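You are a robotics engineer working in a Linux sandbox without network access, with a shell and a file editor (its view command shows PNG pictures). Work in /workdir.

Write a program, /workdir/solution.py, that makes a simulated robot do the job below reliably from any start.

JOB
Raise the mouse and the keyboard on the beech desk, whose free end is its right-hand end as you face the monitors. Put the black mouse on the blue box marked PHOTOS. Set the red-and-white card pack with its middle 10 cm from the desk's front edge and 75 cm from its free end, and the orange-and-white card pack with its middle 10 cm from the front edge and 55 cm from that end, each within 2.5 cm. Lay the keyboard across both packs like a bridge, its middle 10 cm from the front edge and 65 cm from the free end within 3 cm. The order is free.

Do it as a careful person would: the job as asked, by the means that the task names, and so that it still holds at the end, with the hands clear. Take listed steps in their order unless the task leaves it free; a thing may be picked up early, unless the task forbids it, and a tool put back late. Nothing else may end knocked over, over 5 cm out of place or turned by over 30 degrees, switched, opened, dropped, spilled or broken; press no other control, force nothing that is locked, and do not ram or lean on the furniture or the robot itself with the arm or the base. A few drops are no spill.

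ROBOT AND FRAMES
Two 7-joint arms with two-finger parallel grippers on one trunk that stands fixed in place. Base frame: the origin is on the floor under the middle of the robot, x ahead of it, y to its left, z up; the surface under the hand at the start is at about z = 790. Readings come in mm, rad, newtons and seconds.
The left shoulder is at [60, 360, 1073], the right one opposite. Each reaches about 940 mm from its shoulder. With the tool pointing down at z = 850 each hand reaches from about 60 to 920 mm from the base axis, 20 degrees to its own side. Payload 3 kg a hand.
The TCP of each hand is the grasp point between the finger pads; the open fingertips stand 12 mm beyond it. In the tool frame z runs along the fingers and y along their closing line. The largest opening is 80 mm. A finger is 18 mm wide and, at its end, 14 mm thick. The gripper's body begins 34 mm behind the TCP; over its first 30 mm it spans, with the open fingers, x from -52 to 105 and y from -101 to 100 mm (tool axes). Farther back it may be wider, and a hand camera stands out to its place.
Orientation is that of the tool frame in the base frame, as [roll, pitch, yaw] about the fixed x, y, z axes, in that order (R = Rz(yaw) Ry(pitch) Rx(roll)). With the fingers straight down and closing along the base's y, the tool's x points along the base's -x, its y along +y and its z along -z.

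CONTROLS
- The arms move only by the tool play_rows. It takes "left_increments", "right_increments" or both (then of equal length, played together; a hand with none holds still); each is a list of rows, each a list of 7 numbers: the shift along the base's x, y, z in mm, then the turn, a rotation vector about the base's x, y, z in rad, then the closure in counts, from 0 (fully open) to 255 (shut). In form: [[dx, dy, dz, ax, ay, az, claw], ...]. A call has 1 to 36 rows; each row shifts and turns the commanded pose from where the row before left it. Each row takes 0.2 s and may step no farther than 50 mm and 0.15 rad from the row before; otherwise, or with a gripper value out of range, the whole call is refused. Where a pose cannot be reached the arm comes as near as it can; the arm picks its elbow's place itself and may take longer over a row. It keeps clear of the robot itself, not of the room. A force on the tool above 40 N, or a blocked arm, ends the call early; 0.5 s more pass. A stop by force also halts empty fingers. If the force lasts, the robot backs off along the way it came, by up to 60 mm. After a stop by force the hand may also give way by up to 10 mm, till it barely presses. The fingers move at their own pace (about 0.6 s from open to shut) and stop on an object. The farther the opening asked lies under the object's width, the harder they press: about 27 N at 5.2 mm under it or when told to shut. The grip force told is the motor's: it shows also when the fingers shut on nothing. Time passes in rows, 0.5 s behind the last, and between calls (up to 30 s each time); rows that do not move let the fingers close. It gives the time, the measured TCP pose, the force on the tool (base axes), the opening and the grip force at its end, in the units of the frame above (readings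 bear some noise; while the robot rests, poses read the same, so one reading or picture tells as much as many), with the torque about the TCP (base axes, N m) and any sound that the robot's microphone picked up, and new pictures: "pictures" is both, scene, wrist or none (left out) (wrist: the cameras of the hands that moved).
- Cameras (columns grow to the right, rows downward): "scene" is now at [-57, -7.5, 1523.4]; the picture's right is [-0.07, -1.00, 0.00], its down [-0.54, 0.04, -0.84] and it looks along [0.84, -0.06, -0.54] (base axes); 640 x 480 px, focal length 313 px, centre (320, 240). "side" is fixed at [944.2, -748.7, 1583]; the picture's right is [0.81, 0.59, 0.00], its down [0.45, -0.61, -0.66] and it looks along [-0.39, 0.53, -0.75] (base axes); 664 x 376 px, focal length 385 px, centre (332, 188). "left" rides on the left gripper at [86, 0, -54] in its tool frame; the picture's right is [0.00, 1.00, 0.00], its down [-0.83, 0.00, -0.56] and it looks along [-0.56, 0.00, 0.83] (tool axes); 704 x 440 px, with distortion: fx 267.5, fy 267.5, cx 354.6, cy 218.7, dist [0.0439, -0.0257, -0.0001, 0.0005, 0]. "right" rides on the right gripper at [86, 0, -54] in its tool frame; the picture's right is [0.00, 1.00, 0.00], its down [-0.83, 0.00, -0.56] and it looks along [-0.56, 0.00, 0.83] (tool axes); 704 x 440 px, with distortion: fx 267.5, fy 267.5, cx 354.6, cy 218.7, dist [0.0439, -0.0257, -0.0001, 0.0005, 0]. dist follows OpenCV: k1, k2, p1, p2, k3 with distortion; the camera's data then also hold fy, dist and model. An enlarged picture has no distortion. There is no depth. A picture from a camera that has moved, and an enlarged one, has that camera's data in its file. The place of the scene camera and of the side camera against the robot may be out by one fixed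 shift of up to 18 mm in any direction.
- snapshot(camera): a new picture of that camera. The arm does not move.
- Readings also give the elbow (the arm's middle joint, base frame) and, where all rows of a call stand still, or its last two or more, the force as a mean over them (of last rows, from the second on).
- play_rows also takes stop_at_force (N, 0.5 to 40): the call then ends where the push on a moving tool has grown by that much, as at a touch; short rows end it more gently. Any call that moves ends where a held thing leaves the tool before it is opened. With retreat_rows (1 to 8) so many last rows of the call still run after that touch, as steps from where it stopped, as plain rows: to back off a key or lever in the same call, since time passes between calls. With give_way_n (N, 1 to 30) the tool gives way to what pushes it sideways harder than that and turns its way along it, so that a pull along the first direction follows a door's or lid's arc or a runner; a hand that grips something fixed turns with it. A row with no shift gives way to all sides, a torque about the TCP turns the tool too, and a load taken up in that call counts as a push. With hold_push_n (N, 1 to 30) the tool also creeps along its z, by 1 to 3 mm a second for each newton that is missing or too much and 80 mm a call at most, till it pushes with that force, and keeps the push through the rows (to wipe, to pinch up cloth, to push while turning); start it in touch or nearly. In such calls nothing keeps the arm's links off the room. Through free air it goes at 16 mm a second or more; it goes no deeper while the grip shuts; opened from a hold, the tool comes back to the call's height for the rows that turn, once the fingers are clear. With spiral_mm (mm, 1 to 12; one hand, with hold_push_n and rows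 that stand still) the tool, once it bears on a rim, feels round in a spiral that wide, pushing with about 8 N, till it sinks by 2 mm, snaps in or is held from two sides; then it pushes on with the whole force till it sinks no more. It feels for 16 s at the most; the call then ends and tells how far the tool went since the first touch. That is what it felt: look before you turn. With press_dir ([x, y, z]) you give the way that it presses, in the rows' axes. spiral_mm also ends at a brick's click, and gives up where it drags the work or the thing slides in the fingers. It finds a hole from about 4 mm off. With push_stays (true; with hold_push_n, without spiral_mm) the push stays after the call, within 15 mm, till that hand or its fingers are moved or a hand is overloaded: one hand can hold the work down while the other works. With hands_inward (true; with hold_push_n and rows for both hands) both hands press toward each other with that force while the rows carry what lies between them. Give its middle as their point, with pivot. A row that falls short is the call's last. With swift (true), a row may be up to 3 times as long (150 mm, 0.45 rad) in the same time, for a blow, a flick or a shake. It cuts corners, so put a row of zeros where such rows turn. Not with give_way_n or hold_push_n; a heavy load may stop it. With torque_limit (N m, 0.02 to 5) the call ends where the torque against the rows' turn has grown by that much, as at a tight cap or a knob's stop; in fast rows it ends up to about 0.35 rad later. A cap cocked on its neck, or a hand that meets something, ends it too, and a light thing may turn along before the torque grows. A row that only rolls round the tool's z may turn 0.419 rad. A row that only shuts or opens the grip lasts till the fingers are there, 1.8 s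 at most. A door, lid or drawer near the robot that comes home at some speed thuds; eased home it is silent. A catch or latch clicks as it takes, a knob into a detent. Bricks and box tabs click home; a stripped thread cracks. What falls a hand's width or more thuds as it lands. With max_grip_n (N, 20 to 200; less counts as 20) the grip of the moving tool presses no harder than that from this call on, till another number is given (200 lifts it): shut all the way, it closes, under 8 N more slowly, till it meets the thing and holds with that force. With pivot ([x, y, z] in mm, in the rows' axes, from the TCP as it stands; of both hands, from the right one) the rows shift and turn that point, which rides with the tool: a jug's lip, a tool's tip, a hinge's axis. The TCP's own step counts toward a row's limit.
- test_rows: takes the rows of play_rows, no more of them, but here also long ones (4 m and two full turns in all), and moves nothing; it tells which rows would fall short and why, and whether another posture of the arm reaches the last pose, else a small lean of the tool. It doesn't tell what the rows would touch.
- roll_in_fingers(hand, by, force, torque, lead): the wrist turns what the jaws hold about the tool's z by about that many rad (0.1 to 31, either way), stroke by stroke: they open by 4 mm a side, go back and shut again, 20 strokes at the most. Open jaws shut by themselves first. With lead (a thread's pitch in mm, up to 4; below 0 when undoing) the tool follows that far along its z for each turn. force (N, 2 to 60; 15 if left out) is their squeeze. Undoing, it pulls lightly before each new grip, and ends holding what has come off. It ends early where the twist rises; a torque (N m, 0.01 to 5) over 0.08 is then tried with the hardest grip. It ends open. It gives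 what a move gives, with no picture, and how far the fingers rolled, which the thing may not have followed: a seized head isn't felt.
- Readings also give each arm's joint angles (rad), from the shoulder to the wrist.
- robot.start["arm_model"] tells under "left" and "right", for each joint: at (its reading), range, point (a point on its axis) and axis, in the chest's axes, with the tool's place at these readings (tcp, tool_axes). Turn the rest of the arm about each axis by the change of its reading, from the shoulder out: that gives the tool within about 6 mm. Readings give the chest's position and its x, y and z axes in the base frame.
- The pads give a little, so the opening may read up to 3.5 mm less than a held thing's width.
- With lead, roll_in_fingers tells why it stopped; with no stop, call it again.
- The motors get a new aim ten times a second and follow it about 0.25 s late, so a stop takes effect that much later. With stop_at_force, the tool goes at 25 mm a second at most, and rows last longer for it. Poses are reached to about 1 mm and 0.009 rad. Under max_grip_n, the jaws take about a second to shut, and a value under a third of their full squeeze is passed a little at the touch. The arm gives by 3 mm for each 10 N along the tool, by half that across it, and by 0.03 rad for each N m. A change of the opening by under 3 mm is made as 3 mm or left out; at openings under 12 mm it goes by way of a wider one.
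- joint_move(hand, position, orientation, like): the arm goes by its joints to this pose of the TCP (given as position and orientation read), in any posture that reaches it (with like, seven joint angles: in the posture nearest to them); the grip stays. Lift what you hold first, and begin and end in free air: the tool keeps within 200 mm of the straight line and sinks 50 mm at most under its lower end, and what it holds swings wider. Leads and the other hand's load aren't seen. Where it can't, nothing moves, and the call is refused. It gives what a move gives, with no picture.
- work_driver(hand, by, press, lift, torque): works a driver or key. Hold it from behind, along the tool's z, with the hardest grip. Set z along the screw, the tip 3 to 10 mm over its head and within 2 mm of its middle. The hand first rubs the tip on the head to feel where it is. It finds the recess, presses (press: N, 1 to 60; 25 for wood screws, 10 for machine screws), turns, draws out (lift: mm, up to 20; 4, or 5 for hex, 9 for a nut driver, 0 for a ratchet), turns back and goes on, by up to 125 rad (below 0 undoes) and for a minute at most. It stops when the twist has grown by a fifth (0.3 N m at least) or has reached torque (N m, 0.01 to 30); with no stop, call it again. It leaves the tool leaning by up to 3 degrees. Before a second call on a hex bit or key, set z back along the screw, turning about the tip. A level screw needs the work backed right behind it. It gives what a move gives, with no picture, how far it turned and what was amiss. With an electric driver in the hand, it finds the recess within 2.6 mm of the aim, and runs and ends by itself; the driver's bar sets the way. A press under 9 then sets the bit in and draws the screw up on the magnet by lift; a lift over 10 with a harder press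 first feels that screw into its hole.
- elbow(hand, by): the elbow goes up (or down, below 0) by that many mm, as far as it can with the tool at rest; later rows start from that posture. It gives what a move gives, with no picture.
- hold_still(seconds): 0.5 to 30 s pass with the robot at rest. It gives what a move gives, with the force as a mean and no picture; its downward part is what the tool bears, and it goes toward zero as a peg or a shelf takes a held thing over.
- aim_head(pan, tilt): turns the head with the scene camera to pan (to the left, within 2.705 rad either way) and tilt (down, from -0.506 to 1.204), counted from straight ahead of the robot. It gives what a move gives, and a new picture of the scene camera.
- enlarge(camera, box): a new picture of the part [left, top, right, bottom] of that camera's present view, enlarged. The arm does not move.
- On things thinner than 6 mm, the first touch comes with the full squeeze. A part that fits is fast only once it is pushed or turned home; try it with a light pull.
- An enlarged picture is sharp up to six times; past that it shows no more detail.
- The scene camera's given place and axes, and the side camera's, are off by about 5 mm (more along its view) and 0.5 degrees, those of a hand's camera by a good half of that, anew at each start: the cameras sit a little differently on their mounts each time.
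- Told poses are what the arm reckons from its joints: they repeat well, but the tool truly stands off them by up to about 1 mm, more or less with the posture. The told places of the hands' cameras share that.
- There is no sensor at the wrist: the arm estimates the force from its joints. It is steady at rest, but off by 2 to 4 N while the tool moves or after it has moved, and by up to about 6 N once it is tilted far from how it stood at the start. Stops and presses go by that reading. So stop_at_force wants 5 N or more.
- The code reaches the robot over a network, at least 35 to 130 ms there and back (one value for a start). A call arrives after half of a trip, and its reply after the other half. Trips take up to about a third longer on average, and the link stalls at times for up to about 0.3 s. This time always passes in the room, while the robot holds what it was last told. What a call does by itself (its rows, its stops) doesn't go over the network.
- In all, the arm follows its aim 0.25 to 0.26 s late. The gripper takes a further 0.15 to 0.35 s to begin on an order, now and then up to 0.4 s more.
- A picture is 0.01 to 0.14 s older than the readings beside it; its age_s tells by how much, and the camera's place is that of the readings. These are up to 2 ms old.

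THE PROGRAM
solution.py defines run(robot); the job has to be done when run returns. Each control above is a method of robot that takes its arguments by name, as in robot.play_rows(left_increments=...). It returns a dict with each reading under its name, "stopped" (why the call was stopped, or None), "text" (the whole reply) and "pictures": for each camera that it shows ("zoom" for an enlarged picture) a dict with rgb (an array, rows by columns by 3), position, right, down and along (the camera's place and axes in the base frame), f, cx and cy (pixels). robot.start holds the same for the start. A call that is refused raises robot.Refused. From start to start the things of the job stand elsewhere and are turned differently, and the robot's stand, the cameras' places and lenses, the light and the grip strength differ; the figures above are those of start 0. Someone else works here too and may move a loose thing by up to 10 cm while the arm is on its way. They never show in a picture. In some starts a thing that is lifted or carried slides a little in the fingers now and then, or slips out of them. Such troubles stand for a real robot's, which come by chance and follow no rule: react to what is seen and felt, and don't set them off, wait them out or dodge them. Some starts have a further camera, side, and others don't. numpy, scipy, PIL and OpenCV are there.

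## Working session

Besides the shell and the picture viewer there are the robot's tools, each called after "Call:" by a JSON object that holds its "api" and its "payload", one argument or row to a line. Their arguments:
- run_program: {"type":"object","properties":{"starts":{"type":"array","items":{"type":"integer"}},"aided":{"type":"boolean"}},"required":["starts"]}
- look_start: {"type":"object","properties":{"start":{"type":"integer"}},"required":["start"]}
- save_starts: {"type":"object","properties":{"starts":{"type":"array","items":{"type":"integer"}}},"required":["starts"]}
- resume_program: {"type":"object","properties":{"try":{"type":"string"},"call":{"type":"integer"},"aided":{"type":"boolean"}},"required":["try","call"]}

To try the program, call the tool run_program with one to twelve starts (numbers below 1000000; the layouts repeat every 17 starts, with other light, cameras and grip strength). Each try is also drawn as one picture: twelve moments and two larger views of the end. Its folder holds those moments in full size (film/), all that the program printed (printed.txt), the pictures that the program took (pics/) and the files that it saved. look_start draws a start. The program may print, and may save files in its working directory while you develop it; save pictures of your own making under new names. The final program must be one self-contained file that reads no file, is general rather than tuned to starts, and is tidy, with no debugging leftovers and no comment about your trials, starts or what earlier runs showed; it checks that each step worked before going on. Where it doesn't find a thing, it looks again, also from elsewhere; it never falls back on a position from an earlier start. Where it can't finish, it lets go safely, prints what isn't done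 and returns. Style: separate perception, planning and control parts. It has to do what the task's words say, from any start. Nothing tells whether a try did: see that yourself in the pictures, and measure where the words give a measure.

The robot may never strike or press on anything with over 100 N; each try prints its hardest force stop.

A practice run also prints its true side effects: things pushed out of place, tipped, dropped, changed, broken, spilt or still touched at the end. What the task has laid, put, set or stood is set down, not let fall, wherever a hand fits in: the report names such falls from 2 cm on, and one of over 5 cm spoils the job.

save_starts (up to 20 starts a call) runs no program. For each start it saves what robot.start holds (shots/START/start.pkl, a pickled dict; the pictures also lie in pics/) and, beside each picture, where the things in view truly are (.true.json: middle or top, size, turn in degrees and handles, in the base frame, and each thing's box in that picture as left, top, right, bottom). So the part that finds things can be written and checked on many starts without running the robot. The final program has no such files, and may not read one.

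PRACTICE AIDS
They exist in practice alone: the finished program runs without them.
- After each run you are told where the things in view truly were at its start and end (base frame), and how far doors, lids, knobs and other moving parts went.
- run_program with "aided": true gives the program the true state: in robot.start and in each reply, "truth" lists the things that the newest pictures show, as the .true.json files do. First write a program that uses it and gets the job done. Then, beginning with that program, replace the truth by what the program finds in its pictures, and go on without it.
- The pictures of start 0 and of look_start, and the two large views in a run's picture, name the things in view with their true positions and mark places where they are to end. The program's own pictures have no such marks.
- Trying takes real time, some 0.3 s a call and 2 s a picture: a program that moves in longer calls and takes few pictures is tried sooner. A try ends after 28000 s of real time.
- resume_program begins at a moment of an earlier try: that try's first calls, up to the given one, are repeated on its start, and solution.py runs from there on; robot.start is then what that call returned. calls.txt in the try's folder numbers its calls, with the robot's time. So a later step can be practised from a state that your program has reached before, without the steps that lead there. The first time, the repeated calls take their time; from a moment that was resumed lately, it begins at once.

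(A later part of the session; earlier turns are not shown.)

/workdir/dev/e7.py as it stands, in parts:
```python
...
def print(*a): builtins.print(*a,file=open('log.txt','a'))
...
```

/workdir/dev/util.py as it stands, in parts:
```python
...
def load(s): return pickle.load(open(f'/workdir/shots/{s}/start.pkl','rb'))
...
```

```bash
cd /workdir; cat dev/src/c_plan.py
```

```text
# ---------------------------------------------------------------------------------------------
# Planning
# ---------------------------------------------------------------------------------------------

GOALS = {RED: (100, 750), ORANGE: (100, 550), KEYBOARD: (100, 650)}   # from front edge, from free end
CLOSE_ENOUGH = {RED: 11, ORANGE: 11, KEYBOARD: 15, MOUSE: 16}
FULL_OPENING = 80
LEAST_ROOM = 2.5
CARRY_HEIGHT = 12
OVERFLY_GAP = 7
SLIDE = 40
OPEN_DEPTH = 215        # the desk is uncluttered up to so far from its front edge
CLAMP_ROLL = math.radians(10)
CLAMP_HEIGHT = 18       # of the tools over the keyboard's underside
CLAMP_REACH = 230       # from the keyboard's middle to a tool whose finger bears on its end
CLAMP_GAP = 13


def gaps(points, thing):
    """Level distance of points from a thing's footprint (below 0 inside), and height over its top."""
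    own, kind = np.abs(thing.to_own(points)), thing.kind
    beyond = own[..., :2] - [kind.length / 2, kind.width / 2]
    if kind is MOUSE:
        radius = np.hypot(own[..., 0] / (kind.length / 2), own[..., 1] / (kind.width / 2))
        level = np.hypot(own[..., 0], own[..., 1]) * (1 - 1 / np.maximum(radius, 1e-6))
    else:
        level = np.linalg.norm(np.maximum(beyond, 0), axis=-1) + np.minimum(beyond.max(-1), 0)
    top = np.where(beyond[..., 0] < -12, thing.base + KEY_TOP, thing.top + 3) if kind is KEYBOARD else thing.top
    return level, points[..., 2] - top


def clearance(points, things):
    """The least distance of points from the things; below 0 where they enter one."""
    least = math.inf
    for thing in things:
        level, above = gaps(points, thing)
        outside = np.hypot(np.maximum(level, 0), np.maximum(above, 0))
        least = min(least, np.where(outside > 0, outside, np.maximum(level, above)).min())
    return least


def underside(thing):
    kind = thing.kind
    points = lattice(np.linspace(-1, 1, 9), np.linspace(-1, 1, 7), (0,))
    if kind is MOUSE:
        points = points[np.hypot(points[:, 0], points[:, 1]) <= 1.05]
    return thing.to_base(points * [kind.length / 2, kind.width / 2, 0])


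def others(things, kind):
    return [thing for thing in things.values() if thing.kind is not kind]


def goal_of(kind, desk, things):
    if kind is MOUSE:
        box = things[BOX]
        return Thing(MOUSE, box.x, box.y, box.yaw, box.top)
    base = DESK_Z + (RED.height if kind is KEYBOARD else 0)
    return Thing(kind, *desk.point(*GOALS[kind]), desk.yaw + math.pi / 2, base)


def in_place(kind, desk, things):
    if kind not in things or (kind is MOUSE and BOX not in things):
        return False
    thing, goal = things[kind], goal_of(kind, desk, things)
    off = thing.change(goal) if kind is KEYBOARD else thing.distance(goal)
    return thing.raised == goal.raised and off <= CLOSE_ENOUGH[kind]


def hand_for(thing, desk):
    return "left" if desk.measure(thing.xy)[1] > GOALS[KEYBOARD][1] else "right"


@dataclass(frozen=True)
class Grip:
    """How a hand holds a thing across its width; the thing's yaw is then the hand's."""
    lean: float
    shift: float    # of the tool along the thing's length
    height: float   # of the tool over the thing's underside
    opening: float

    def pose(self, thing):
        return Pose(thing.to_base([self.shift, 0, self.height]), pointing_down(thing.yaw, self.lean))

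    def held(self, kind, pose):
        """The thing in a hand that has this pose."""
        yaw = math.atan2(-pose.axes[0, 1], pose.axes[1, 1])
        x, y, base = pose.position - turn("z", yaw) @ [self.shift, 0, self.height]
        return Thing(kind, x, y, yaw, base)

    def room(self, thing, obstacles):
        """The least gap round the open hand on its way to or from the thing."""
        swept = [self.pose(thing).backed(back).to_base(hand_points(self.opening)) for back in (0, 15, 30)]
        return min(clearance(np.vstack(swept), obstacles), (self.opening - thing.kind.width) / 2 + 1)


def facings(thing, hand):
    """The thing with each yaw that the hand's wrist can take over it, the easier first."""
    easiest = -SIDE[hand] * math.radians(25)
    yaw = nearest_turn(thing.yaw, easiest)
    yaws = [yaw] + [other for other in (yaw - math.pi, yaw + math.pi) if abs(other - easiest) < 2.1]
    return [replace(thing, yaw=yaw) for yaw in yaws]


def grip_choices(hand, thing, goal, obstacles):
    """Ways (grip, thing, goal) to take a thing and to let go of it at its goal, the best first."""
    if thing.kind is MOUSE:
        grips = product(np.radians([20, 10, 0]), (0, -8, 8), (21, 24), (80, 75))
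    else:
        grips = product((0.0,), (0, -12, 12, -24, 24, -33, 33), (15,), (80, 75))
    choices = []
    for grip in (Grip(*values) for values in grips):
        starts = [(grip.room(place, obstacles), rank, place) for rank, place in enumerate(facings(thing, hand))]
        ends = [(grip.room(place, obstacles), rank, place) for rank, place in enumerate(facings(goal, hand))]
        for (room_a, rank_a, start), (room_b, rank_b, end) in product(starts, ends):
            room = min(room_a, room_b)
            awkward = rank_a + rank_b + abs(end.yaw - start.yaw) / 2 + abs(grip.shift) / 10 - 10 * grip.lean
            if room > LEAST_ROOM:
                choices.append((min(room, 7) - awkward, grip, start, end))
    return [choice[1:] for choice in sorted(choices, key=lambda choice: -choice[0])]


def roomier_place(thing, desk, obstacles):
    """Where a hemmed-in thing has the most room after a short straight slide, or None."""
    def room(place):
        return min(gaps(underside(place), obstacle)[0].min() for obstacle in obstacles)

    def slid(way, distance):
        return replace(thing, x=thing.x + distance * math.cos(way), y=thing.y + distance * math.sin(way))

    deepest = max(desk.measure(thing.xy)[0], OPEN_DEPTH)
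    places = [slid(way, SLIDE) for way in np.radians(np.arange(0, 360, 15))
              if all(room(slid(way, part * SLIDE)) >= min(room(thing), 5) for part in (0.25, 0.5, 1))
              and 50 < desk.measure(slid(way, SLIDE).xy)[0] < deepest]
    return max(places, key=room, default=None)


def carry_path(grip, start, end, desk, obstacles):
    """Tool poses that carry a thing as low as they safely can, ending just over its goal."""
    stops = [start]
    depth, along = desk.measure(start.xy)
    if depth > OPEN_DEPTH and start.distance(end) > 60:
        x, y = desk.point(OPEN_DEPTH, along)
        stops.append(replace(start, x=x, y=y))
    stops.append(end)
    places = [replace(start, base=DESK_Z)]
    for a, b in zip(stops, stops[1:]):
        count = math.ceil(max(a.distance(b) / 18, abs(b.yaw - a.yaw) / 0.1, 1))
        places += [Thing(a.kind, *values) for values in
                   np.linspace([a.x, a.y, a.yaw], [b.x, b.y, b.yaw], count + 1)[1:]]
    lifts = []
    for place in places:
        points = np.vstack([underside(place), grip.pose(place).to_base(hand_points(place.kind.width))])
        lift = CARRY_HEIGHT
        for level, above in (gaps(points, obstacle) for obstacle in obstacles):
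            lift = max(lift, np.max(OVERFLY_GAP - above[level < 4 + 0.1 * place.distance(start)], initial=0))
        lifts.append(lift)
    path = []
    for i in range(len(places) - 1):
        lift = max(lifts[max(i - 1, 0):i + 3])
        path += [grip.pose(places[i]).lifted(lift), grip.pose(places[i + 1]).lifted(lift)]
    return path


def clamp_poses(keyboard, gap):
    """Both tools at the keyboard's ends, their fingers leaning inward and so far off them."""
    yaw = nearest_turn(keyboard.yaw - math.pi / 2, 0)
    return {hand: Pose(replace(keyboard, yaw=yaw).to_base([0, SIDE[hand] * (CLAMP_REACH + gap), CLAMP_HEIGHT]),
                       pointing_down(yaw, roll=-SIDE[hand] * CLAMP_ROLL)) for hand in HANDS}


def clamp_room(keyboard, goal, obstacles):
    """The least gap round both hands as they take the keyboard to its goal and let go of it."""
    start, end = clamp_poses(keyboard, CLAMP_GAP), clamp_poses(goal, CLAMP_GAP)
    poses = list(start.values())
    for hand, share in product(HANDS, np.linspace(0, 1, 9)):
        shift = (start[hand].position - end[hand].position) * [share, share, 0]
        poses.append(end[hand].shifted(shift))
    return clearance(np.vstack([pose.to_base(hand_points(0)) for pose in poses]), obstacles)


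def parking_place(desk, things, views):
    """A bare spot near the desk's free end where the mouse can wait, or None."""
    def room(place):
        points = underside(place)
        bare = np.mean(np.max([view.sample(view.mix(("wood", "white")) * view.clear, view.project(points)[None])
                               for view in views], 0))
        return clearance(points, others(things, MOUSE)) if bare > 0.9 else 0

    places = [Thing(MOUSE, *desk.point(depth, along), desk.yaw)
              for depth, along in product(range(190, 80, -25), range(210, 70, -25))]
    best = max(places, key=lambda place: min(room(place), 70))
    return best if room(best) > 30 else None


def open_steps(desk, things, views):
    """The goals that can be worked toward now, in the order to try them."""
    todo = [kind for kind in (ORANGE, RED, MOUSE, KEYBOARD) if kind in things and not in_place(kind, desk, things)]
    keyboard = things.get(KEYBOARD)
    steps = [goal_of(kind, desk, things) for kind in PACKS
             if kind in todo and not (keyboard and keyboard.covers(things[kind].xy))]
    if MOUSE not in things or BOX not in things:
        return steps
    perch = goal_of(MOUSE, desk, things)
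    if KEYBOARD not in todo:
        return steps + [perch] * (MOUSE in todo)
    bridge = goal_of(KEYBOARD, desk, things)
    perch_in_way = clamp_room(keyboard, bridge, [perch]) < 10
    mouse_in_way = clamp_room(keyboard, bridge, [things[MOUSE]]) < (5 if things[MOUSE].raised else 10)
    if MOUSE in todo and not perch_in_way:
        steps.append(perch)
    if mouse_in_way and perch_in_way:
        steps.append(parking_place(desk, things, views))
    if not mouse_in_way and all(in_place(kind, desk, things) for kind in PACKS):
        steps.append(bridge)
    return [step for step in steps if step]
```

```bash
cd /workdir; cat dev/src/d_ctrl.py; cat dev/devlog.py; cat dev/ev.py
```

```text
# ---------------------------------------------------------------------------------------------
# Control
# ---------------------------------------------------------------------------------------------

MAX_ROWS = 36
SHUT = 255
GRIP_FORCE = 20
TOUCH_FORCE = 6
SLIDE_FORCE = 8
CLAMP_FORCE = 26
HOVER = 110             # from a grip back to where the hand looks at the thing
NEAR = 45               # and to where it takes a last look
LOOK_Z = 1100
TRAVEL_Z = 905


class Arms:
    """Moves the two hands and keeps the newest readings."""

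    def __init__(self, robot):
        self.robot = robot
        self.reading = robot.start
        self.claw = {hand: 0 for hand in HANDS}
        self.camera_shift = {hand: 0.0 for hand in HANDS}

    def pose(self, hand):
        return Pose(np.array(self.reading[f"{hand}_position"], float),
                    Rotation.from_euler("xyz", self.reading[f"{hand}_orientation"]).as_matrix())

    def opening(self, hand):
        return self.reading[f"{hand}_gripper_width"]

    def view(self, hand):
        """What the hand's camera shows now, without the hand's own fingers."""
        picture = (self.reading.get("pictures") or {}).get(hand)
        view = View(picture or self.robot.snapshot(camera=hand)["pictures"][hand], self.camera_shift[hand])
        for side in (-1, 1):
            view.hide(self.pose(hand).to_base(finger_points(self.opening(hand), side)))
        return view

    def calibrate_cameras(self):
        """Compare the newest pictures with those of the start; the open fingers are the same in both."""
        for hand in HANDS:
            pictures = [reading["pictures"].get(hand) for reading in (self.robot.start, self.reading)]
            self.camera_shift[hand] = camera_shift([picture for picture in pictures if picture])

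    def rows(self, hand, path, step, turn_step=0.12):
        rows, here = [], self.pose(hand)
        for pose in path:
            shift = pose.position - here.position
            swing = Rotation.from_matrix(pose.axes @ here.axes.T).as_rotvec()
            count = math.ceil(max(np.linalg.norm(shift) / step, np.linalg.norm(swing) / turn_step) - 1e-6)
            rows += [[*map(float, np.r_[shift, swing] / count), self.claw[hand]] for _ in range(count)]
            here = pose
        return rows

    def still(self, hand, count=1):
        return [[0.0] * 6 + [self.claw[hand]]] * count

    def play(self, rows, **options):
        self.reading = self.robot.play_rows(**{f"{hand}_increments": rows[hand] for hand in rows}, **options)
        return self.reading["stopped"]

    def travel(self, paths, step=30, look=False, **options):
        """Take each hand through its poses; gives why that was stopped, or None."""
        rows = {hand: self.rows(hand, path, step) for hand, path in paths.items()}
        count = max(1, *map(len, rows.values()))
        rows = {hand: own + self.still(hand, count - len(own)) for hand, own in rows.items()}
        for first in range(0, count, MAX_ROWS):
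            if look and first + MAX_ROWS >= count:
                options["pictures"] = "wrist"
            stopped = self.play({hand: own[first:first + MAX_ROWS] for hand, own in rows.items()}, **options)
            if stopped:
                return stopped
        return None

    def go(self, paths, **options):
        """Travel where nothing should be in the way."""
        stopped = self.travel(paths, **options)
        if stopped:
            raise Setback(f"a move was stopped: {stopped}")
        for hand, path in paths.items():
            if np.linalg.norm(self.pose(hand).position - path[-1].position) > 8:
                raise Setback(f"the {hand} hand fell short")

    def feel(self, poses, step=5, slack=3.0):
        """Move gently till the hands touch something; gives how far they are from the poses."""
        left = math.inf
        for _ in range(3):
            stopped = self.travel({hand: [pose] for hand, pose in poses.items()}, step, stop_at_force=TOUCH_FORCE)
            before, left = left, max(np.linalg.norm(self.pose(hand).position - pose.position)
                                     for hand, pose in poses.items())
            if not stopped or left < slack or before - left < 3:
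                break
        return left

    def reaches(self, hand, path):
        reply = self.robot.test_rows(**{f"{hand}_increments": self.rows(hand, path, 100, 0.5)})
        return not any("short" in key for key in reply)

    def set_opening(self, hand, opening):
        """Takes effect with the hand's next rows."""
        self.claw[hand] = round(SHUT * (1 - opening / FULL_OPENING))

    def work_fingers(self, hands, opening):
        for hand in hands:
            self.set_opening(hand, opening)
        self.play({hand: self.still(hand) for hand in hands}, max_grip_n=GRIP_FORCE)

    def holds(self, hand, kind):
        return self.claw[hand] == SHUT and kind.width - 9 < self.opening(hand) < kind.width + 5

    def withdraw(self):
        """Back each hand off its work to a height where it is clear of everything."""
        paths = {}
        for hand in HANDS:
            pose = self.pose(hand)
            if pose.position[2] < TRAVEL_Z:
                paths[hand] = [pose.backed((TRAVEL_Z + 10 - pose.position[2]) / -pose.axes[2, 2])]
        if paths:
            self.travel(paths, step=20)


class OneHandMove:
    """Takes a pack or the mouse to its goal."""

    def __init__(self, arms, desk, things, goal, check_box):
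        self.arms, self.desk, self.things, self.goal = arms, desk, things, goal
        self.check_box = check_box and goal.raised
        self.kind = goal.kind
        self.hand = hand_for(things[self.kind], desk)
        self.obstacles = others(things, self.kind)
        self.grip = None

    def run(self):
        thing = self.approach()
        self.take(thing)
        try:
            self.carry(thing)
        finally:
            self.set_down()

    def choose_grip(self, thing):
        """Settles how to hold the thing; gives it as the hand will face it, or None for lack of room."""
        choices = grip_choices(self.hand, thing, self.goal, self.obstacles)
        for grip, start, end in choices[:12]:
            if self.arms.reaches(self.hand, [grip.pose(start).backed(HOVER), grip.pose(start), grip.pose(end)]):
                self.grip, self.goal = grip, end
                return start
        if choices:
            raise Setback(f"the {self.kind.name} is out of reach")
        return None

    def slide_clear(self, thing):
        """Slide a hemmed-in thing away from its neighbours with the fingertips on its top."""
        place = roomier_place(thing, self.desk, self.obstacles)
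        if not place:
            raise Setback(f"there is no room to grip the {self.kind.name}")
        tips = Pose(np.r_[thing.xy, thing.top + FINGERTIP], pointing_down(self.desk.yaw))
        self.arms.set_opening(self.hand, 0)
        self.arms.go({self.hand: [tips.lifted(HOVER), tips.lifted(NEAR / 2)]})
        if not 1 < self.arms.feel({self.hand: tips.lifted(-8)}, step=4, slack=14) < 14:
            raise Setback(f"the fingertips did not find the top of the {self.kind.name}")
        end = self.arms.pose(self.hand).shifted(np.r_[place.xy - thing.xy, 0])
        self.arms.travel({self.hand: [end]}, step=3, hold_push_n=SLIDE_FORCE)
        self.arms.withdraw()
        return place

    def look_from(self, thing, distance):
        self.arms.set_opening(self.hand, self.grip.opening)
        self.arms.go({self.hand: [self.grip.pose(thing).backed(distance)]}, look=True)
        return [self.arms.view(self.hand)]

    def approach(self):
        """Bring the open fingers just over the thing, following it if it is not where it was."""
        thing, doubted = self.things[self.kind], False
        for _ in range(6):
            faced = self.choose_grip(thing)
            if not faced:
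                thing = self.slide_clear(thing)
                continue
            thing = faced
            seen = find_near(thing, self.look_from(thing, HOVER), self.obstacles)
            if not seen:
                raise Setback(f"the {self.kind.name} is not under the hand")
            thing, moved = replace(seen, yaw=nearest_turn(seen.yaw, thing.yaw)), thing.change(seen) > 12
            if not moved:
                seen = follow(thing, self.look_from(thing, NEAR))
                if seen and thing.change(seen) < 5:
                    return seen
                if doubted:
                    return thing
                self.arms.withdraw()
            doubted = not moved
        raise Setback(f"the {self.kind.name} does not keep its place")

    def take(self, thing):
        if self.arms.feel({self.hand: self.grip.pose(thing)}) > 4:
            raise Setback(f"the hand met something on its way down to the {self.kind.name}")
        self.arms.work_fingers([self.hand], 0)
        if not self.arms.holds(self.hand, self.kind):
            self.arms.work_fingers([self.hand], self.grip.opening)
            raise Setback(f"the fingers missed the {self.kind.name}")

    def carry(self, thing):
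        """Bring the thing over its goal, or back again if the box that it is to lie on has gone."""
        path = carry_path(self.grip, thing, self.goal, self.desk, self.obstacles)
        self.arms.go({self.hand: path}, step=20, look=self.check_box)
        if not self.arms.holds(self.hand, self.kind):
            raise Setback(f"the {self.kind.name} slipped out of the fingers")
        if self.check_box and not self.box_below():
            height = path[-1].position[2]
            self.arms.go({self.hand: [pose.lifted(height - pose.position[2]) for pose in path[::-1]]}, step=20)
            self.goal = thing
            raise Setback("the box is not where it was")

    def box_below(self):
        view = self.arms.view(self.hand)
        view.hide(self.grip.held(self.kind, self.arms.pose(self.hand)).to_base(self.kind.shape))
        box = follow(self.things[BOX], [view])
        return box and box.distance(self.goal) < 12

    def set_down(self):
        """Lower what the hand still holds till it rests on what lies below, and let go."""
        if self.arms.holds(self.hand, self.kind):
            here = self.grip.held(self.kind, self.arms.pose(self.hand))
            self.arms.feel({self.hand: self.grip.pose(replace(here, base=self.goal.base - 6))}, step=4, slack=10)
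            if self.arms.pose(self.hand).position[2] < self.goal.base + self.grip.height - 5:
                self.arms.feel({self.hand: self.grip.pose(replace(here, base=DESK_Z - 6))}, step=4, slack=10)
        self.arms.work_fingers([self.hand], self.grip.opening)


class KeyboardMove:
    """Takes the keyboard to its goal, clamped between the backs of the shut fingers."""

    def __init__(self, arms, things, goal):
        self.arms, self.things, self.goal = arms, things, goal
        self.span = 2 * CLAMP_REACH

    def run(self):
        keyboard = self.approach()
        try:
            self.clamp()
            self.carry(keyboard)
        finally:
            self.let_go()

    def views(self):
        return [self.arms.view(hand) for hand in HANDS]

    def go_over(self, keyboard, back, height):
        shift = turn("z", nearest_turn(keyboard.yaw - math.pi / 2, 0)) @ [-back, 0, height]
        self.arms.go({hand: [pose.shifted(shift)] for hand, pose in clamp_poses(keyboard, CLAMP_GAP).items()},
                     look=True)

    def approach(self):
        """Lower the hands beside the keyboard's ends, following it if it is not where it was."""
        keyboard, doubted = self.things[KEYBOARD], False
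        self.arms.work_fingers(HANDS, 0)
        for _ in range(6):
            self.go_over(keyboard, 20, HOVER)
            seen = find_near(keyboard, self.views())
            if not seen:
                raise Setback("the keyboard is not under the hands")
            keyboard, moved = seen, keyboard.change(seen) > 12
            if not moved:
                if clamp_room(keyboard, self.goal, [self.things[BOX], self.things[MOUSE]]) < 2:
                    raise Setback("there is no room for the hands at the keyboard's ends")
                self.go_over(keyboard, 0, NEAR)
                seen = follow(keyboard, self.views())
                if doubted or (seen and keyboard.change(seen) < 7):
                    if self.arms.feel(clamp_poses(keyboard, CLAMP_GAP)) > 4:
                        raise Setback("a hand met something on its way down to the keyboard")
                    return keyboard
                self.arms.withdraw()
            doubted = not moved
        raise Setback("the keyboard does not keep its place")

    def between(self):
        """The middle between the tools, and the way from the right one to the left one."""
        left, right = (self.arms.pose(hand).position for hand in HANDS)
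        return (left + right) / 2, left - right

    def shift(self, shift, count, yaw=0.0):
        """Move what is clamped; checks that it is still there, and gives the weight on the hands."""
        rows = [[*map(float, np.divide(shift, count)), 0.0, 0.0, yaw / count, SHUT]] * count
        rows = rows + self.arms.still("left", 3)
        stopped = self.arms.play({hand: rows for hand in HANDS}, hands_inward=True, hold_push_n=CLAMP_FORCE,
                                 push_stays=True, pivot=[float(v) for v in self.between()[1] / 2])
        if stopped:
            raise Setback(f"moving the keyboard was stopped: {stopped}")
        if np.linalg.norm(self.between()[1]) < self.span - 8:
            raise Setback("the keyboard is not between the hands")
        return -sum(self.arms.reading[f"{hand}_mean force"][2] for hand in HANDS)

    def clamp(self):
        self.shift([0, 0, 0], 15)
        span = np.linalg.norm(self.between()[1])
        if span > self.span + 8:
            raise Setback("the hands did not reach the keyboard's ends")
        self.span = span

    def carry(self, keyboard):
        self.shift([0, 0, self.goal.base - keyboard.base + 14], 9)
        for _ in range(8):
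            middle, across = self.between()
            way = self.goal.xy - middle[:2]
            yaw = nearest_turn(self.goal.yaw - math.atan2(across[1], across[0]), 0)
            count = math.ceil(max(np.linalg.norm(way), abs(yaw) * CLAMP_REACH) / 10)
            share = min(1, 9 / count)
            self.shift([*(way * share), 0], min(count, 9), yaw * share)
            if share == 1:
                break
        self.shift([0, 0, self.goal.base + CLAMP_HEIGHT - 6 - self.between()[0][2]], 7)

    def let_go(self):
        across = self.between()[1]
        outward = 25 * across / np.linalg.norm(across)
        self.arms.travel({hand: [self.arms.pose(hand).shifted(SIDE[hand] * outward)] for hand in HANDS}, step=5)


class Job:
    """Surveys, decides and acts until every thing is in its place."""

    TRIES = 5

    def __init__(self, robot):
        self.arms = Arms(robot)
        self.desk = None
        self.things = {}
        self.views = []

    def look(self, places, z=LOOK_Z, yaw=0.0):
        """Views of both hand cameras from over the given places."""
        self.arms.withdraw()
        for hand in HANDS:
            self.arms.set_opening(hand, FULL_OPENING)
        self.arms.travel({hand: [Pose(np.r_[place, z], pointing_down(yaw))] for hand, place in zip(HANDS, places)},
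                         look=True)
        return [self.arms.view(hand) for hand in HANDS]

    def look_over_desk(self, depth=70, alongs=(880, 290), z=LOOK_Z):
        return self.look([self.desk.point(depth, along) for along in alongs], z, self.desk.yaw)

    def measure_desk(self):
        """Find the desk from close to the robot, then measure it from over its edge till two measures agree."""
        for x, y in ((520, 300), (420, 450), (600, 200)):
            self.desk = find_desk(self.look([(x, y), (x, -y)]))
            if self.desk:
                break
        else:
            raise Setback("the desk's corner was not found")
        self.arms.calibrate_cameras()
        measures = [self.desk]
        for depth, along in ((70, 290), (20, 180), (120, 380), (70, 90)):
            desk = find_desk(self.look_over_desk(depth, (880, along)))
            if desk:
                self.desk = desk
                if any(desk.agrees(earlier) for earlier in measures):
                    return
                measures.append(desk)
        raise Setback("the measures of the desk's corner do not agree")

    def survey(self):
        """Find all things, from further places if some are missing."""
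        found = {}
        for outlook in ({}, {"depth": 150, "alongs": (1000, 400)}, {"alongs": (700, 150), "z": LOOK_Z + 80}):
            self.views = self.look_over_desk(**outlook)
            found = {**find_things(self.views, self.desk, self.things), **found}
            if len(found) == 5:
                break
        self.things = found

    def work(self):
        self.measure_desk()
        tries = Counter()
        while True:
            self.survey()
            steps = open_steps(self.desk, self.things, self.views)
            goal = next((step for step in steps if tries[step.kind, step.raised] < self.TRIES), None)
            if not goal:
                return
            tries[goal.kind, goal.raised] += 1
            try:
                if goal.kind is KEYBOARD:
                    KeyboardMove(self.arms, self.things, goal).run()
                else:
                    early = tries[goal.kind, goal.raised] <= 2
                    OneHandMove(self.arms, self.desk, self.things, goal, check_box=early).run()
            except Setback as setback:
                print(f"Looking again: {setback}.")

    def unfinished(self):
        return [kind.name for kind in (ORANGE, RED, MOUSE, KEYBOARD)
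                if not (self.desk and in_place(kind, self.desk, self.things))]


def run(robot):
    job = Job(robot)
    try:
        job.work()
    except (Setback, robot.Refused) as trouble:
        print(f"Giving up: {trouble}.")
        job.arms.withdraw()
    unfinished = job.unfinished()
    print(f"Not done: {', '.join(unfinished)}." if unfinished else "Done: the mouse and the keyboard are raised.")


# ---- dev logging (not part of the final program) ----
import pickle as _pk, time as _tm, traceback as _tb
_run = run
def _log(*a): print(*a, file=open('log.txt', 'a'))
class _Rob:
    NAMES = {'computer mouse': 'mouse', 'photo box': 'box', 'beech desk': 'desk', 'keyboard': 'keyboard', 'flash card pack': 'pack'}
    def __init__(s, r):
        s.r = r; s.start = r.start; s.Refused = r.Refused; s.K = {}; s.rec = []; s.st = r.start; s.n = 0; s.see('start', {}, r.start)
    def __getattr__(s, name):
        def call(**kw):
            st = getattr(s.r, name)(**kw); s.n += 1
            if name == 'test_rows': _log(' test', [k for k in st if 'short' in k])
            else: s.see(name, kw, st)
            return st
        return call
    def see(s, name, kw, st):
        if 'left_position' in st: s.st = st
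        hs = [h for h in HANDS if h + '_increments' in kw]
        _log('#%d %s t=%.1f' % (s.n, name, s.st['time_s']), *['%s n%d %s w%.0f F%s' % (h[0], len(kw[h + '_increments']), np.round(st[h + '_position'], 1), st[h + '_gripper_width'], st.get(h + '_mean force', st[h + '_wrist_force'])) for h in hs],
             [k for k in kw if 'incr' not in k and k not in ('pivot', 'hold_push_n', 'push_stays')], st.get('stopped') or '')
        for l in st.get('text', '').split('\n'):
            if 'sound' in l or 'heard' in l: _log('!! SOUND', l)
        packs = [t for t in st.get('truth', []) if t['name'] == 'flash card pack']
        for t in st.get('truth', []):
            n = s.NAMES.get(t['name'])
            if not n: continue
            if n == 'pack':
                d = [u for u in s.start['truth'] if u['name'] == 'beech desk'][0]['top']
                n = 'red' if t['centre'][1] > d[1] - 830 + 650 else 'orange'
            if n != 'desk' and n in s.K:
                a = s.K[n]
                if np.linalg.norm(np.array(a['centre']) - t['centre']) > 2 or abs(a['yaw'] - t['yaw']) > 2 or abs(a['tilt'] - t['tilt']) > 2:
                    _log('   moved', n, a['centre'], a['yaw'], '->', t['centre'], t['yaw'], 'tilt', t['tilt'])
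            s.K[n] = t
        if st.get('pictures'):
            s.rec.append(({k: v for k, v in s.st.items() if k not in ('pictures', 'text', 'truth', 'arm_model')}, {c: {k: v for k, v in p.items() if k != 'rgb'} for c, p in st['pictures'].items()}, dict(s.K), None))
            _pk.dump(s.rec, open('rec.pkl', 'wb'))
def run(robot):
    R = _Rob(robot); g = globals()
    short = {ORANGE: 'orange', RED: 'red', BOX: 'box', MOUSE: 'mouse', KEYBOARD: 'keyboard'}
    def desc(t):
        if t is None: return 'None'
        k = R.K.get(short[t.kind]); e = ''
        if k:
            y = math.radians(k['yaw'] + (90 if k['size'][1] > k['size'][0] else 0))
            e = ' err(%.1f %.1f %.1f)' % (t.x - k['centre'][0], t.y - k['centre'][1], math.degrees(nearest_turn(t.yaw, y) - y))
        return '%s(%.1f %.1f %.0f z%.0f)%s' % (short[t.kind], t.x, t.y, math.degrees(t.yaw), t.base, e)
    def wrap(name, fmt):
        f = g[name]
        def w(*a, **k):
            r = f(*a, **k); m = fmt(r, *a)
            if m: _log('  ', name, m)
            return r
        g[name] = w
    last = {}
    def lp(r, *a): last['sc'] = [round(float(s), 2) for _, s in r]
    wrap('likely_places', lp)
    wrap('fit_outline', lambda r, *a: desc(r[0]) + ' sup %.2f' % r[1] + ' sc %s' % last.pop('sc', ''))
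    wrap('find_desk', lambda r, *a: r and '%.1f %.1f %.1f' % (r.x, r.y, math.degrees(r.yaw)) + (' true %s' % (np.array(R.K['desk']['top'][:2]) - [350, 830]) if 'desk' in R.K else ''))
    wrap('find_things', lambda r, *a: ' '.join(desc(t) for t in r.values()))
    wrap('open_steps', lambda r, *a: str([desc(t).split(' err')[0] for t in r]))
    wrap('loneness', lambda r, *a: '%.2f' % r)
    wrap('camera_shift', lambda r, *a: '%.1f' % r)
    wrap('grip_choices', lambda r, *a: '%d %s' % (len(r), r and (['%.2f' % v for v in r[0][0].__dict__.values()], round(math.degrees(r[0][1].yaw)), round(math.degrees(r[0][2].yaw)), 'room %.1f' % r[0][0].room(r[0][1], a[3]))))
    wrap('clamp_room', lambda r, *a: '%.1f' % r)
    init = Setback.__init__
    Setback.__init__ = lambda s, *a: (init(s, *a), _log('!! SETBACK', *a))[0]
    try: _run(R)
    except Exception: _log(_tb.format_exc()); raise
# summary of a batch from its logs (aided): troubles and final errors
import sys,glob,re,pickle,numpy as np
for d in sorted(glob.glob(f'/workdir/runs/{sys.argv[1]}_start*')):
    L=open(d+'/log.txt').read().split('\n'); ev=[]; call=''
    for l in L:
        if l.startswith('#'): call=l
        if '!!' in l: ev.append(l[3:70])
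        m=re.match(r'\s+moved (\w+) \[(.*?)\] (\S+) -> \[(.*?)\] (\S+) tilt (\S+)',l)
        if m:
            a,b=(np.array(eval(m[i])) for i in(2,4)); w=[float(x) for x in re.findall(r' w(\d+)',call)]; P=[np.array(list(map(float,x.split()))) for x in re.findall(r'n\d+ \[(.*?)\]',call)]
            held=any(50<x<70 for x in w) or 'hands_inward' in call
            if not held and np.linalg.norm(a-b)>5: ev.append('%s %s moved %s'%(call.split()[0],m[1],(b-a).round()))
            if held and m[1]!='keyboard' and len(P)==1 and 'stop_at' not in call:
                o=b-P[0]
                if np.hypot(*o[:2])>9 or o[2]<-7.5 or float(m[6])>8: ev.append('%s %s in hand %s tilt %s w%s'%(call.split()[0],m[1],o.round(),m[6],w))
    print(d.split('_')[-1],*ev,sep=' | ')
```

```bash
cd /workdir; grep -v "fit_outline\|clamp_room\|loneness" runs/017_start136/log.txt | cut -c1-220 | head -120
```

```text
#0 start t=0.0 [] 
#1 play_rows t=3.4 l n14 [ 519.9  300.1 1100.1] w80 F[-1.3, -0.2, 1.0] r n14 [ 520.2 -299.9 1100.1] w80 F[1.2, -0.4, -0.2] ['pictures'] 
   find_desk 550.9 -608.9 -0.2 true [ 560. -610.]
   camera_shift 2.1
   camera_shift -0.7
#2 play_rows t=5.2 l n4 [ 624.6  270.5 1100.3] w80 F[-0.3, -0.9, 0.7] r n4 [ 622.  -319.  1100.2] w80 F[-0.3, 1.7, 1.9] ['pictures'] 
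   find_desk 556.9 -611.9 -0.2 true [ 560. -610.]
#3 play_rows t=6.4 l n1 [ 628.8  268.6 1099.9] w80 F[-0.5, -1.7, 0.8] r n1 [ 627.6 -321.8 1100.4] w80 F[0.6, 0.9, 0.7] ['pictures'] 
   find_things keyboard(816.8 38.5 90 z790) err(-3.2 -1.5 -0.3) box(649.7 -513.0 115 z790) err(-3.3 0.0 -0.1) orange(647.4 -209.9 90 z790) err(-2.6 0.1 -0.1) red(652.7 331.6 90 z790) err(1.7 0.6 -0.4) mouse(854.2 -234.1 
   open_steps ['orange(658.8 -62.3 90 z790)', 'red(659.5 137.7 90 z790)', 'mouse(649.7 -513.0 115 z830)']
   grip_choices 56 (['0.00', '0.00', '15.00', '80.00'], 90, 90, 'room 8.5')
 test []
#5 play_rows t=12.5 r n14 [ 647.1 -210.2  915.3] w80 F[0.0, 0.1, 2.5] ['pictures'] 
#6 play_rows t=13.9 r n3 [ 650.9 -212.9  850. ] w80 F[0.8, 1.1, 1.2] ['pictures'] 
#7 play_rows t=16.5 r n10 [ 651.1 -211.5  804.9] w80 F[0.6, 1.1, 1.9] ['stop_at_force'] 
#8 play_rows t=17.9 r n1 [ 651.2 -211.4  804.8] w64 F[1.35, 1.12, 1.93] ['max_grip_n'] 
#9 play_rows t=20.5 r n10 [657.9 -62.2 817.1] w63 F[-0.1, -0.1, 1.9] [] 
   moved orange [651.0, -210.0, 801.0] 0.0 -> [658.0, -73.0, 801.0] -1.0 tilt 0
#10 play_rows t=21.6 r n5 [657.8 -62.2 817. ] w63 F[-0.3, -0.7, 0.5] ['stop_at_force'] stopped in row 2 (right hand): the force on the tool changed by as much as was asked; the commanded pose now lies on the row's line, 
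#11 play_rows t=22.8 r n5 [657.9 -62.1 816.9] w63 F[0.0, -0.9, 1.4] ['stop_at_force'] stopped in row 2 (right hand): the force on the tool changed by as much as was asked; the commanded pose now lies on the row's line, a
#12 play_rows t=24.0 r n1 [657.8 -62.1 816.8] w80 F[0.26, -0.68, 1.31] ['max_grip_n'] 
#13 play_rows t=25.6 r n5 [657.7 -62.3 914.4] w80 F[0.5, 0.6, 1.2] [] 
#14 play_rows t=29.0 l n14 [ 629.5  267.5 1099.6] w80 F[-0.8, 0.0, 1.1] r n14 [ 628.3 -323.  1100.7] w80 F[0.4, 1.6, 0.0] ['pictures'] 
   find_things keyboard(816.5 38.9 90 z790) err(-3.5 -1.1 -0.2) box(649.0 -513.5 115 z790) err(-4.0 -0.5 -0.2) orange(654.7 -73.5 89 z790) err(-3.3 -0.5 0.0) red(652.5 331.3 89 z790) err(1.5 0.3 -0.8) mouse(852.8 -234.5 
   open_steps ['orange(658.8 -62.3 90 z790)', 'red(659.5 137.7 90 z790)', 'mouse(649.0 -513.5 115 z830)']
   grip_choices 56 (['0.00', '0.00', '15.00', '80.00'], 89, 90, 'room 8.5')
 test []
#16 play_rows t=35.2 r n14 [654.7 -73.2 914.4] w80 F[0.0, 0.3, 0.8] ['pictures'] 
#17 play_rows t=36.6 r n3 [657.9 -76.3 850.1] w80 F[0.3, 2.0, 1.6] ['pictures'] 
#18 play_rows t=39.2 r n10 [658.  -75.1 804.9] w80 F[1.3, 0.3, 0.8] ['stop_at_force'] 
#19 play_rows t=40.6 r n1 [657.9 -75.3 805.2] w64 F[1.32, 0.33, 1.12] ['max_grip_n'] 
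#20 play_rows t=41.6 r n2 [659.1 -62.4 817.1] w64 F[1.2, -0.3, 0.2] [] 
   moved orange [658.0, -73.0, 801.0] -1.0 -> [659.0, -60.0, 813.0] 0.0 tilt 1
#21 play_rows t=43.3 r n5 [659.2 -62.4 804.9] w64 F[0.7, 0.0, 2.3] ['stop_at_force'] stopped in row 5 (right hand): the force on the tool changed by as much as was asked; the commanded pose now lies on the row's line, as
   moved orange [659.0, -60.0, 813.0] 0.0 -> [659.0, -60.0, 801.0] 0.0 tilt 0
#22 play_rows t=44.4 r n1 [659.2 -62.4 804.9] w80 F[0.86, 0.16, 2.42] ['max_grip_n'] 
#23 play_rows t=46.2 r n6 [659.6 -62.4 915.9] w80 F[1.6, 0.2, 0.6] [] 
#24 play_rows t=49.6 l n14 [ 630.3  268.  1100. ] w80 F[-0.5, 1.2, -0.3] r n14 [ 627.  -321.5 1100.1] w80 F[0.8, 1.9, 0.1] ['pictures'] 
   find_things keyboard(816.6 38.5 90 z790) err(-3.4 -1.5 -0.3) box(648.8 -513.3 115 z790) err(-4.2 -0.3 -0.3) orange(655.9 -60.4 89 z790) err(-3.1 -0.4 -0.7) red(652.6 331.6 89 z790) err(1.6 0.6 -0.5) mouse(853.2 -234.6
   open_steps ['red(659.5 137.7 90 z790)', 'mouse(648.8 -513.3 115 z830)']
   grip_choices 56 (['0.00', '0.00', '15.00', '80.00'], -91, -90, 'room 8.5')
 test []
#26 play_rows t=56.5 l n14 [652.6 330.5 915.2] w80 F[-0.4, 1.2, 0.1] ['pictures'] 
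#27 play_rows t=58.0 l n3 [651.8 329.1 851. ] w80 F[-1.3, 1.4, 1.2] ['pictures'] 
#28 play_rows t=60.6 l n10 [651.5 331.2 803.9] w80 F[-1.5, 1.2, 1.4] ['stop_at_force'] 
#29 play_rows t=62.0 l n1 [651.7 331.1 804.1] w64 F[-1.34, 1.24, 1.41] ['max_grip_n'] 
#30 play_rows t=65.0 l n12 [658.6 136.8 816.7] w63 F[-1.1, -0.4, 1.5] [] 
   moved red [652.0, 331.0, 801.0] 0.0 -> [658.0, 150.0, 801.0] 0.0 tilt 0
#31 play_rows t=66.1 l n5 [659.4 136.4 816.7] w63 F[-0.9, -0.2, 0.4] ['stop_at_force'] stopped in row 3 (left hand): the force on the tool changed by as much as was asked; the commanded pose now lies on the row's line, a
#32 play_rows t=67.2 l n5 [659.3 136.4 816.7] w63 F[-1.3, -0.2, 1.3] ['stop_at_force'] stopped in row 3 (left hand): the force on the tool changed by as much as was asked; the commanded pose now lies on the row's line, a
#33 play_rows t=68.4 l n1 [659.3 136.4 816.7] w80 F[-0.92, 0.08, 0.77] ['max_grip_n'] 
#34 play_rows t=70.1 l n5 [659.8 137.2 915.1] w80 F[-0.1, 1.2, 1.4] [] 
#35 play_rows t=73.5 l n14 [ 629.5  267.4 1100.3] w80 F[0.7, 1.8, 2.3] r n14 [ 628.  -322.  1099.4] w80 F[0.3, -0.2, 0.8] ['pictures'] 
   find_things keyboard(816.8 39.0 90 z790) err(-3.2 -1.0 -0.3) box(649.3 -512.8 115 z790) err(-3.7 0.2 -0.1) orange(656.2 -60.1 89 z790) err(-2.8 -0.1 -0.9) red(659.0 149.6 90 z790) err(-0.0 -0.4 -0.5) mouse(854.0 -234.
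   open_steps ['red(659.5 137.7 90 z790)', 'mouse(649.3 -512.8 115 z830)']
   grip_choices 56 (['0.00', '0.00', '15.00', '80.00'], -90, -90, 'room 8.5')
 test []
#37 play_rows t=79.6 l n14 [659.3 149.8 915.4] w80 F[0.8, 1.9, 0.2] ['pictures'] 
#38 play_rows t=81.0 l n3 [660.  148.9 849.6] w80 F[-0.7, 1.4, 1.2] ['pictures'] 
#39 play_rows t=83.5 l n9 [660.  149.1 804.8] w80 F[-0.9, 0.4, 1.9] ['stop_at_force'] 
#40 play_rows t=85.1 l n1 [659.2 149.  804.9] w64 F[-0.73, 0.92, 1.56] ['max_grip_n'] 
#41 play_rows t=86.0 l n2 [659.7 138.1 816.9] w64 F[-1.0, 0.4, 1.3] [] 
   moved red [659.0, 150.0, 801.0] 0.0 -> [660.0, 139.0, 813.0] 0.0 tilt 0
#42 play_rows t=87.8 l n5 [660.1 137.5 804.9] w64 F[-2.0, 0.3, 1.4] ['stop_at_force'] stopped in row 5 (left hand): the force on the tool changed by as much as was asked; the commanded pose now lies on the row's line, as
   moved red [660.0, 139.0, 813.0] 0.0 -> [660.0, 138.0, 801.0] 0.0 tilt 0
#43 play_rows t=88.9 l n1 [660.  137.4 804.9] w80 F[-1.95, 0.56, 1.46] ['max_grip_n'] 
#44 play_rows t=90.7 l n6 [659.1 136.9 915.3] w80 F[0.2, -0.7, 0.1] [] 
#45 play_rows t=94.1 l n14 [ 629.5  268.3 1100.3] w80 F[0.4, -0.1, 0.7] r n14 [ 628.  -322.1 1099.5] w80 F[0.8, 0.8, 1.9] ['pictures'] 
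   find_things keyboard(817.2 39.6 90 z790) err(-2.8 -0.4 -0.3) box(649.2 -512.7 115 z790) err(-3.8 0.3 -0.1) orange(656.3 -60.2 89 z790) err(-2.7 -0.2 -0.8) red(659.6 137.5 90 z790) err(-0.4 -0.5 -0.1) mouse(853.7 -234.
   open_steps ['mouse(649.2 -512.7 115 z830)']
   grip_choices 40 (['0.35', '0.00', '24.00', '75.00'], -6, 115, 'room 4.6')
 test []
#47 play_rows t=99.4 r n10 [ 815.2 -230.2  918.6] w75 F[0.4, 1.1, 1.4] ['pictures'] 
#48 play_rows t=100.7 r n3 [ 841.6 -232.3  856.7] w75 F[-0.5, 1.2, 1.3] ['pictures'] 
#49 play_rows t=103.2 r n9 [ 855.  -233.1  813.7] w75 F[1.1, 0.2, 2.4] ['stop_at_force'] 
#50 play_rows t=104.4 r n1 [ 855.2 -233.2  813.7] w65 F[1.38, 0.67, 3.35] ['max_grip_n'] 
#51 play_rows t=111.8 r n34 [ 649.3 -511.9  860.6] w65 F[1.3, -0.1, -0.6] ['pictures'] 
   moved mouse [858.0, -234.0, 810.0] 87.0 -> [648.0, -509.0, 857.0] -153.0 tilt 1
#52 play_rows t=113.3 r n4 [ 649.9 -512.5  853.4] w65 F[1.4, -0.9, 0.2] ['stop_at_force'] stopped in row 4 (right hand): the force on the tool changed by as much as was asked; the commanded pose now lies on the row's lin
   moved mouse [648.0, -509.0, 857.0] -153.0 -> [648.0, -510.0, 850.0] -153.0 tilt 0
#53 play_rows t=114.3 r n1 [ 649.9 -512.4  853.6] w75 F[1.39, -0.78, 0.83] ['max_grip_n'] 
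#54 play_rows t=115.7 r n4 [ 658.7 -533.1  914.8] w75 F[1.0, -1.0, 0.7] [] 
#55 play_rows t=119.7 l n17 [ 629.6  267.9 1100.3] w80 F[-0.6, -0.1, 0.8] r n17 [ 628.4 -322.4 1100.2] w80 F[-0.4, 0.5, 0.3] ['pictures'] 
   find_things keyboard(817.2 39.7 90 z790) err(-2.8 -0.3 -0.3) box(648.7 -512.3 114 z790) err(-4.3 0.7 -0.9) orange(656.6 -60.0 89 z790) err(-2.4 0.0 -0.6) red(659.8 137.5 90 z790) err(-0.2 -0.5 0.0) mouse(645.5 -509.3 
   open_steps ['keyboard(659.1 37.7 90 z812)']
#56 play_rows t=125.2 l n1 [ 630.   268.1 1100.1] w0 F[-0.79, -0.07, 0.53] r n1 [ 628.6 -322.1 1099.9] w0 F[0.63, 1.15, 0.58] ['max_grip_n'] 
#57 play_rows t=127.9 l n10 [798.1 282.4 917.9] w0 F[0.0, 1.8, 1.0] r n10 [ 796.2 -203.3  917.9] w0 F[0.9, -0.1, 1.5] ['pictures'] 
#58 play_rows t=130.6 l n3 [820.3 283.6 853.2] w0 F[-0.8, 1.2, 2.2] r n3 [ 815.2 -202.4  853.4] w0 F[0.4, 1.3, 1.5] ['pictures'] 
#59 play_rows t=134.2 l n10 [820.1 283.6 808.5] w0 F[0.4, 0.0, 2.2] r n10 [ 816.4 -202.7  808.5] w1 F[1.0, 0.0, 2.0] ['stop_at_force'] 
#60 play_rows t=138.3 l n18 [821.6 271.  809.4] w0 F[1.31, 20.82, 1.63] r n18 [ 818.7 -189.2  808.3] w0 F[-3.56, -22.01, 4.85] ['hands_inward'] 
   moved keyboard [820.0, 40.0, 803.0] -90.0 -> [822.0, 41.0, 803.0] -90.0 tilt 0
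#61 play_rows t=141.3 l n12 [821.5 271.3 840.8] w0 F[0.25, 24.81, -5.05] r n12 [ 818.1 -189.   839.5] w0 F[-0.4, -26.1, -3.96] ['hands_inward'] 
   moved keyboard [822.0, 41.0, 803.0] -90.0 -> [821.0, 41.0, 834.0] -90.0 tilt 0
#62 play_rows t=144.3 l n12 [736.  269.5 840.5] w0 F[-0.05, 27.2, -4.96] r n12 [ 732.7 -190.5  839.3] w0 F[-0.29, -25.83, -3.93] ['hands_inward'] 
   moved keyboard [821.0, 41.0, 834.0] -90.0 -> [736.0, 39.0, 834.0] -90.0 tilt 0
#63 play_rows t=147.1 l n11 [658.8 267.8 841.4] w0 F[-0.67, 25.55, -4.25] r n11 [ 658.1 -192.8  841.1] w0 F[0.36, -25.43, -3.94] ['hands_inward'] 
   moved keyboard [736.0, 39.0, 834.0] -90.0 -> [660.0, 38.0, 835.0] -90.0 tilt 1
#64 play_rows t=149.7 l n10 [660.  267.6 829.4] w0 F[-3.36, 25.44, 8.66] r n10 [ 658.1 -192.8  825.9] w0 F[-1.43, -26.01, 2.09] ['hands_inward'] 
   moved keyboard [660.0, 38.0, 835.0] -90.0 -> [660.0, 37.0, 823.0] -90.0 tilt 0
#65 play_rows t=151.3 l n5 [658.5 279.2 826.5] w0 F[-0.5, -0.7, 2.4] r n5 [ 657.1 -204.6  826.4] w0 F[0.2, 0.9, 0.7] [] 
#66 play_rows t=152.9 l n5 [658.3 295.2 914.8] w0 F[0.0, 1.0, 0.2] r n5 [ 657.  -221.   914.7] w0 F[1.3, -0.1, 0.3] [] 
#67 play_rows t=155.0 l n8 [ 629.6  268.1 1100.7] w80 F[-0.1, -0.9, 0.4] r n8 [ 628.5 -322.  1100.7] w80 F[-0.2, 0.5, 0.3] ['pictures'] 
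   find_things keyboard(655.9 36.3 90 z812) err(-4.1 -0.7 -0.5) box(648.2 -512.6 114 z790) err(-4.8 0.4 -0.9) orange(656.6 -60.0 89 z790) err(-2.4 0.0 -0.6) red(659.8 137.5 90 z790) err(-0.2 -0.5 0.0) mouse(645.4 -510.0 
   open_steps []
```

```bash
cd /workdir; ls runs | tail -50 | tr '\n' ' '
```

```text
005_start0 006_start0 007_start0 008_start0 009_start2 009_start3 009_start4 009_start7 010_start1 010_start10 010_start5 010_start6 010_start8 010_start9 011_start1 011_start6 012_start100 012_start101 012_start102 012_start107 012_start113 012_start116 013_start117 013_start118 013_start119 013_start120 013_start121 013_start122 013_start123 013_start124 013_start125 013_start126 013_start127 013_start128 014_start3 015_start3 016_start13 016_start8 017_start129 017_start130 017_start131 017_start132 017_start133 017_start134 017_start135 017_start136 017_start137 017_start138 017_start139 017_start140 
```

```bash
cd /workdir; cat dev/sub.py; cat dev/stage1.py; python - <<'E'
import glob,json
zs=set()
for f in glob.glob('shots/*/pics/*scene.true.json'):
    t=json.load(open(f))
    L=t if isinstance(t,list) else t.get('things',t)
    for u in L:
        if isinstance(u,dict) and u.get('name')=='beech desk': zs.add((f.split('/')[1],u['top'][2]))
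print(sorted(zs))
E
for d in runs/013_* runs/017_*; do grep hands_inward $d/log.txt | head -2 | python -c "
import sys,re
z=[sum(float(m.split(',')[2]) for m in re.findall(r'F\[(.*?)\]',l)) for l in sys.stdin]
print('%.1f'%(z[0]-z[1]),end=' ')"; done
```

```text
H='src/a_head.py'; P='src/b_perc.py'; L='src/c_plan.py'; C='src/d_ctrl.py'
def sub(f,a,b):
    s=open(f).read(); assert s.count(a)==1,(f,a,s.count(a)); open(f,'w').write(s.replace(a,b))
def between(f,a,b,new):
    s=open(f).read(); assert s.count(a)==1,(f,a,s.count(a)); i=s.index(a); j=s.index(b,i); open(f,'w').write(s[:i]+new+s[j:])

# ---- dev staging: the robot itself lays the orange pack beside the keyboard before the job ----
_work = Job.work
def _staged(self):
    g = globals(); self.measure_desk(); self.survey()
    o, k = self.things[ORANGE], self.things[KEYBOARD]
    mv = OneHandMove(self.arms, self.desk, self.things, goal_of(ORANGE, self.desk, self.things), False)
    x, y = self.desk.point(self.desk.measure(k.xy)[0] - 67.5 - 32.5 - 7, 485)
    keep = g['roomier_place']; g['roomier_place'] = lambda *a: replace(o, x=x, y=y)
    _log('STAGE target', x, y); mv.slide_clear(o); g['roomier_place'] = keep; _log('STAGE done')
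    _work(self)
Job.work = _staged
[('0', 790.0), ('1', 790.0), ('10', 790.0), ('11', 790.0), ('12', 790.0), ('13', 790.0), ('14', 790.0), ('15', 790.0), ('16', 790.0), ('2', 790.0), ('3', 790.0), ('4', 790.0), ('5', 790.0), ('6', 790.0), ('7', 790.0), ('8', 790.0), ('9', 790.0)]
12.6 12.8 14.4 14.1 14.6 15.3 14.9 17.1 14.1 11.3 13.5 15.0 13.9 14.4 10.4 16.9 14.0 12.4 11.6 15.5 15.8 15.1 15.7 14.9 
```

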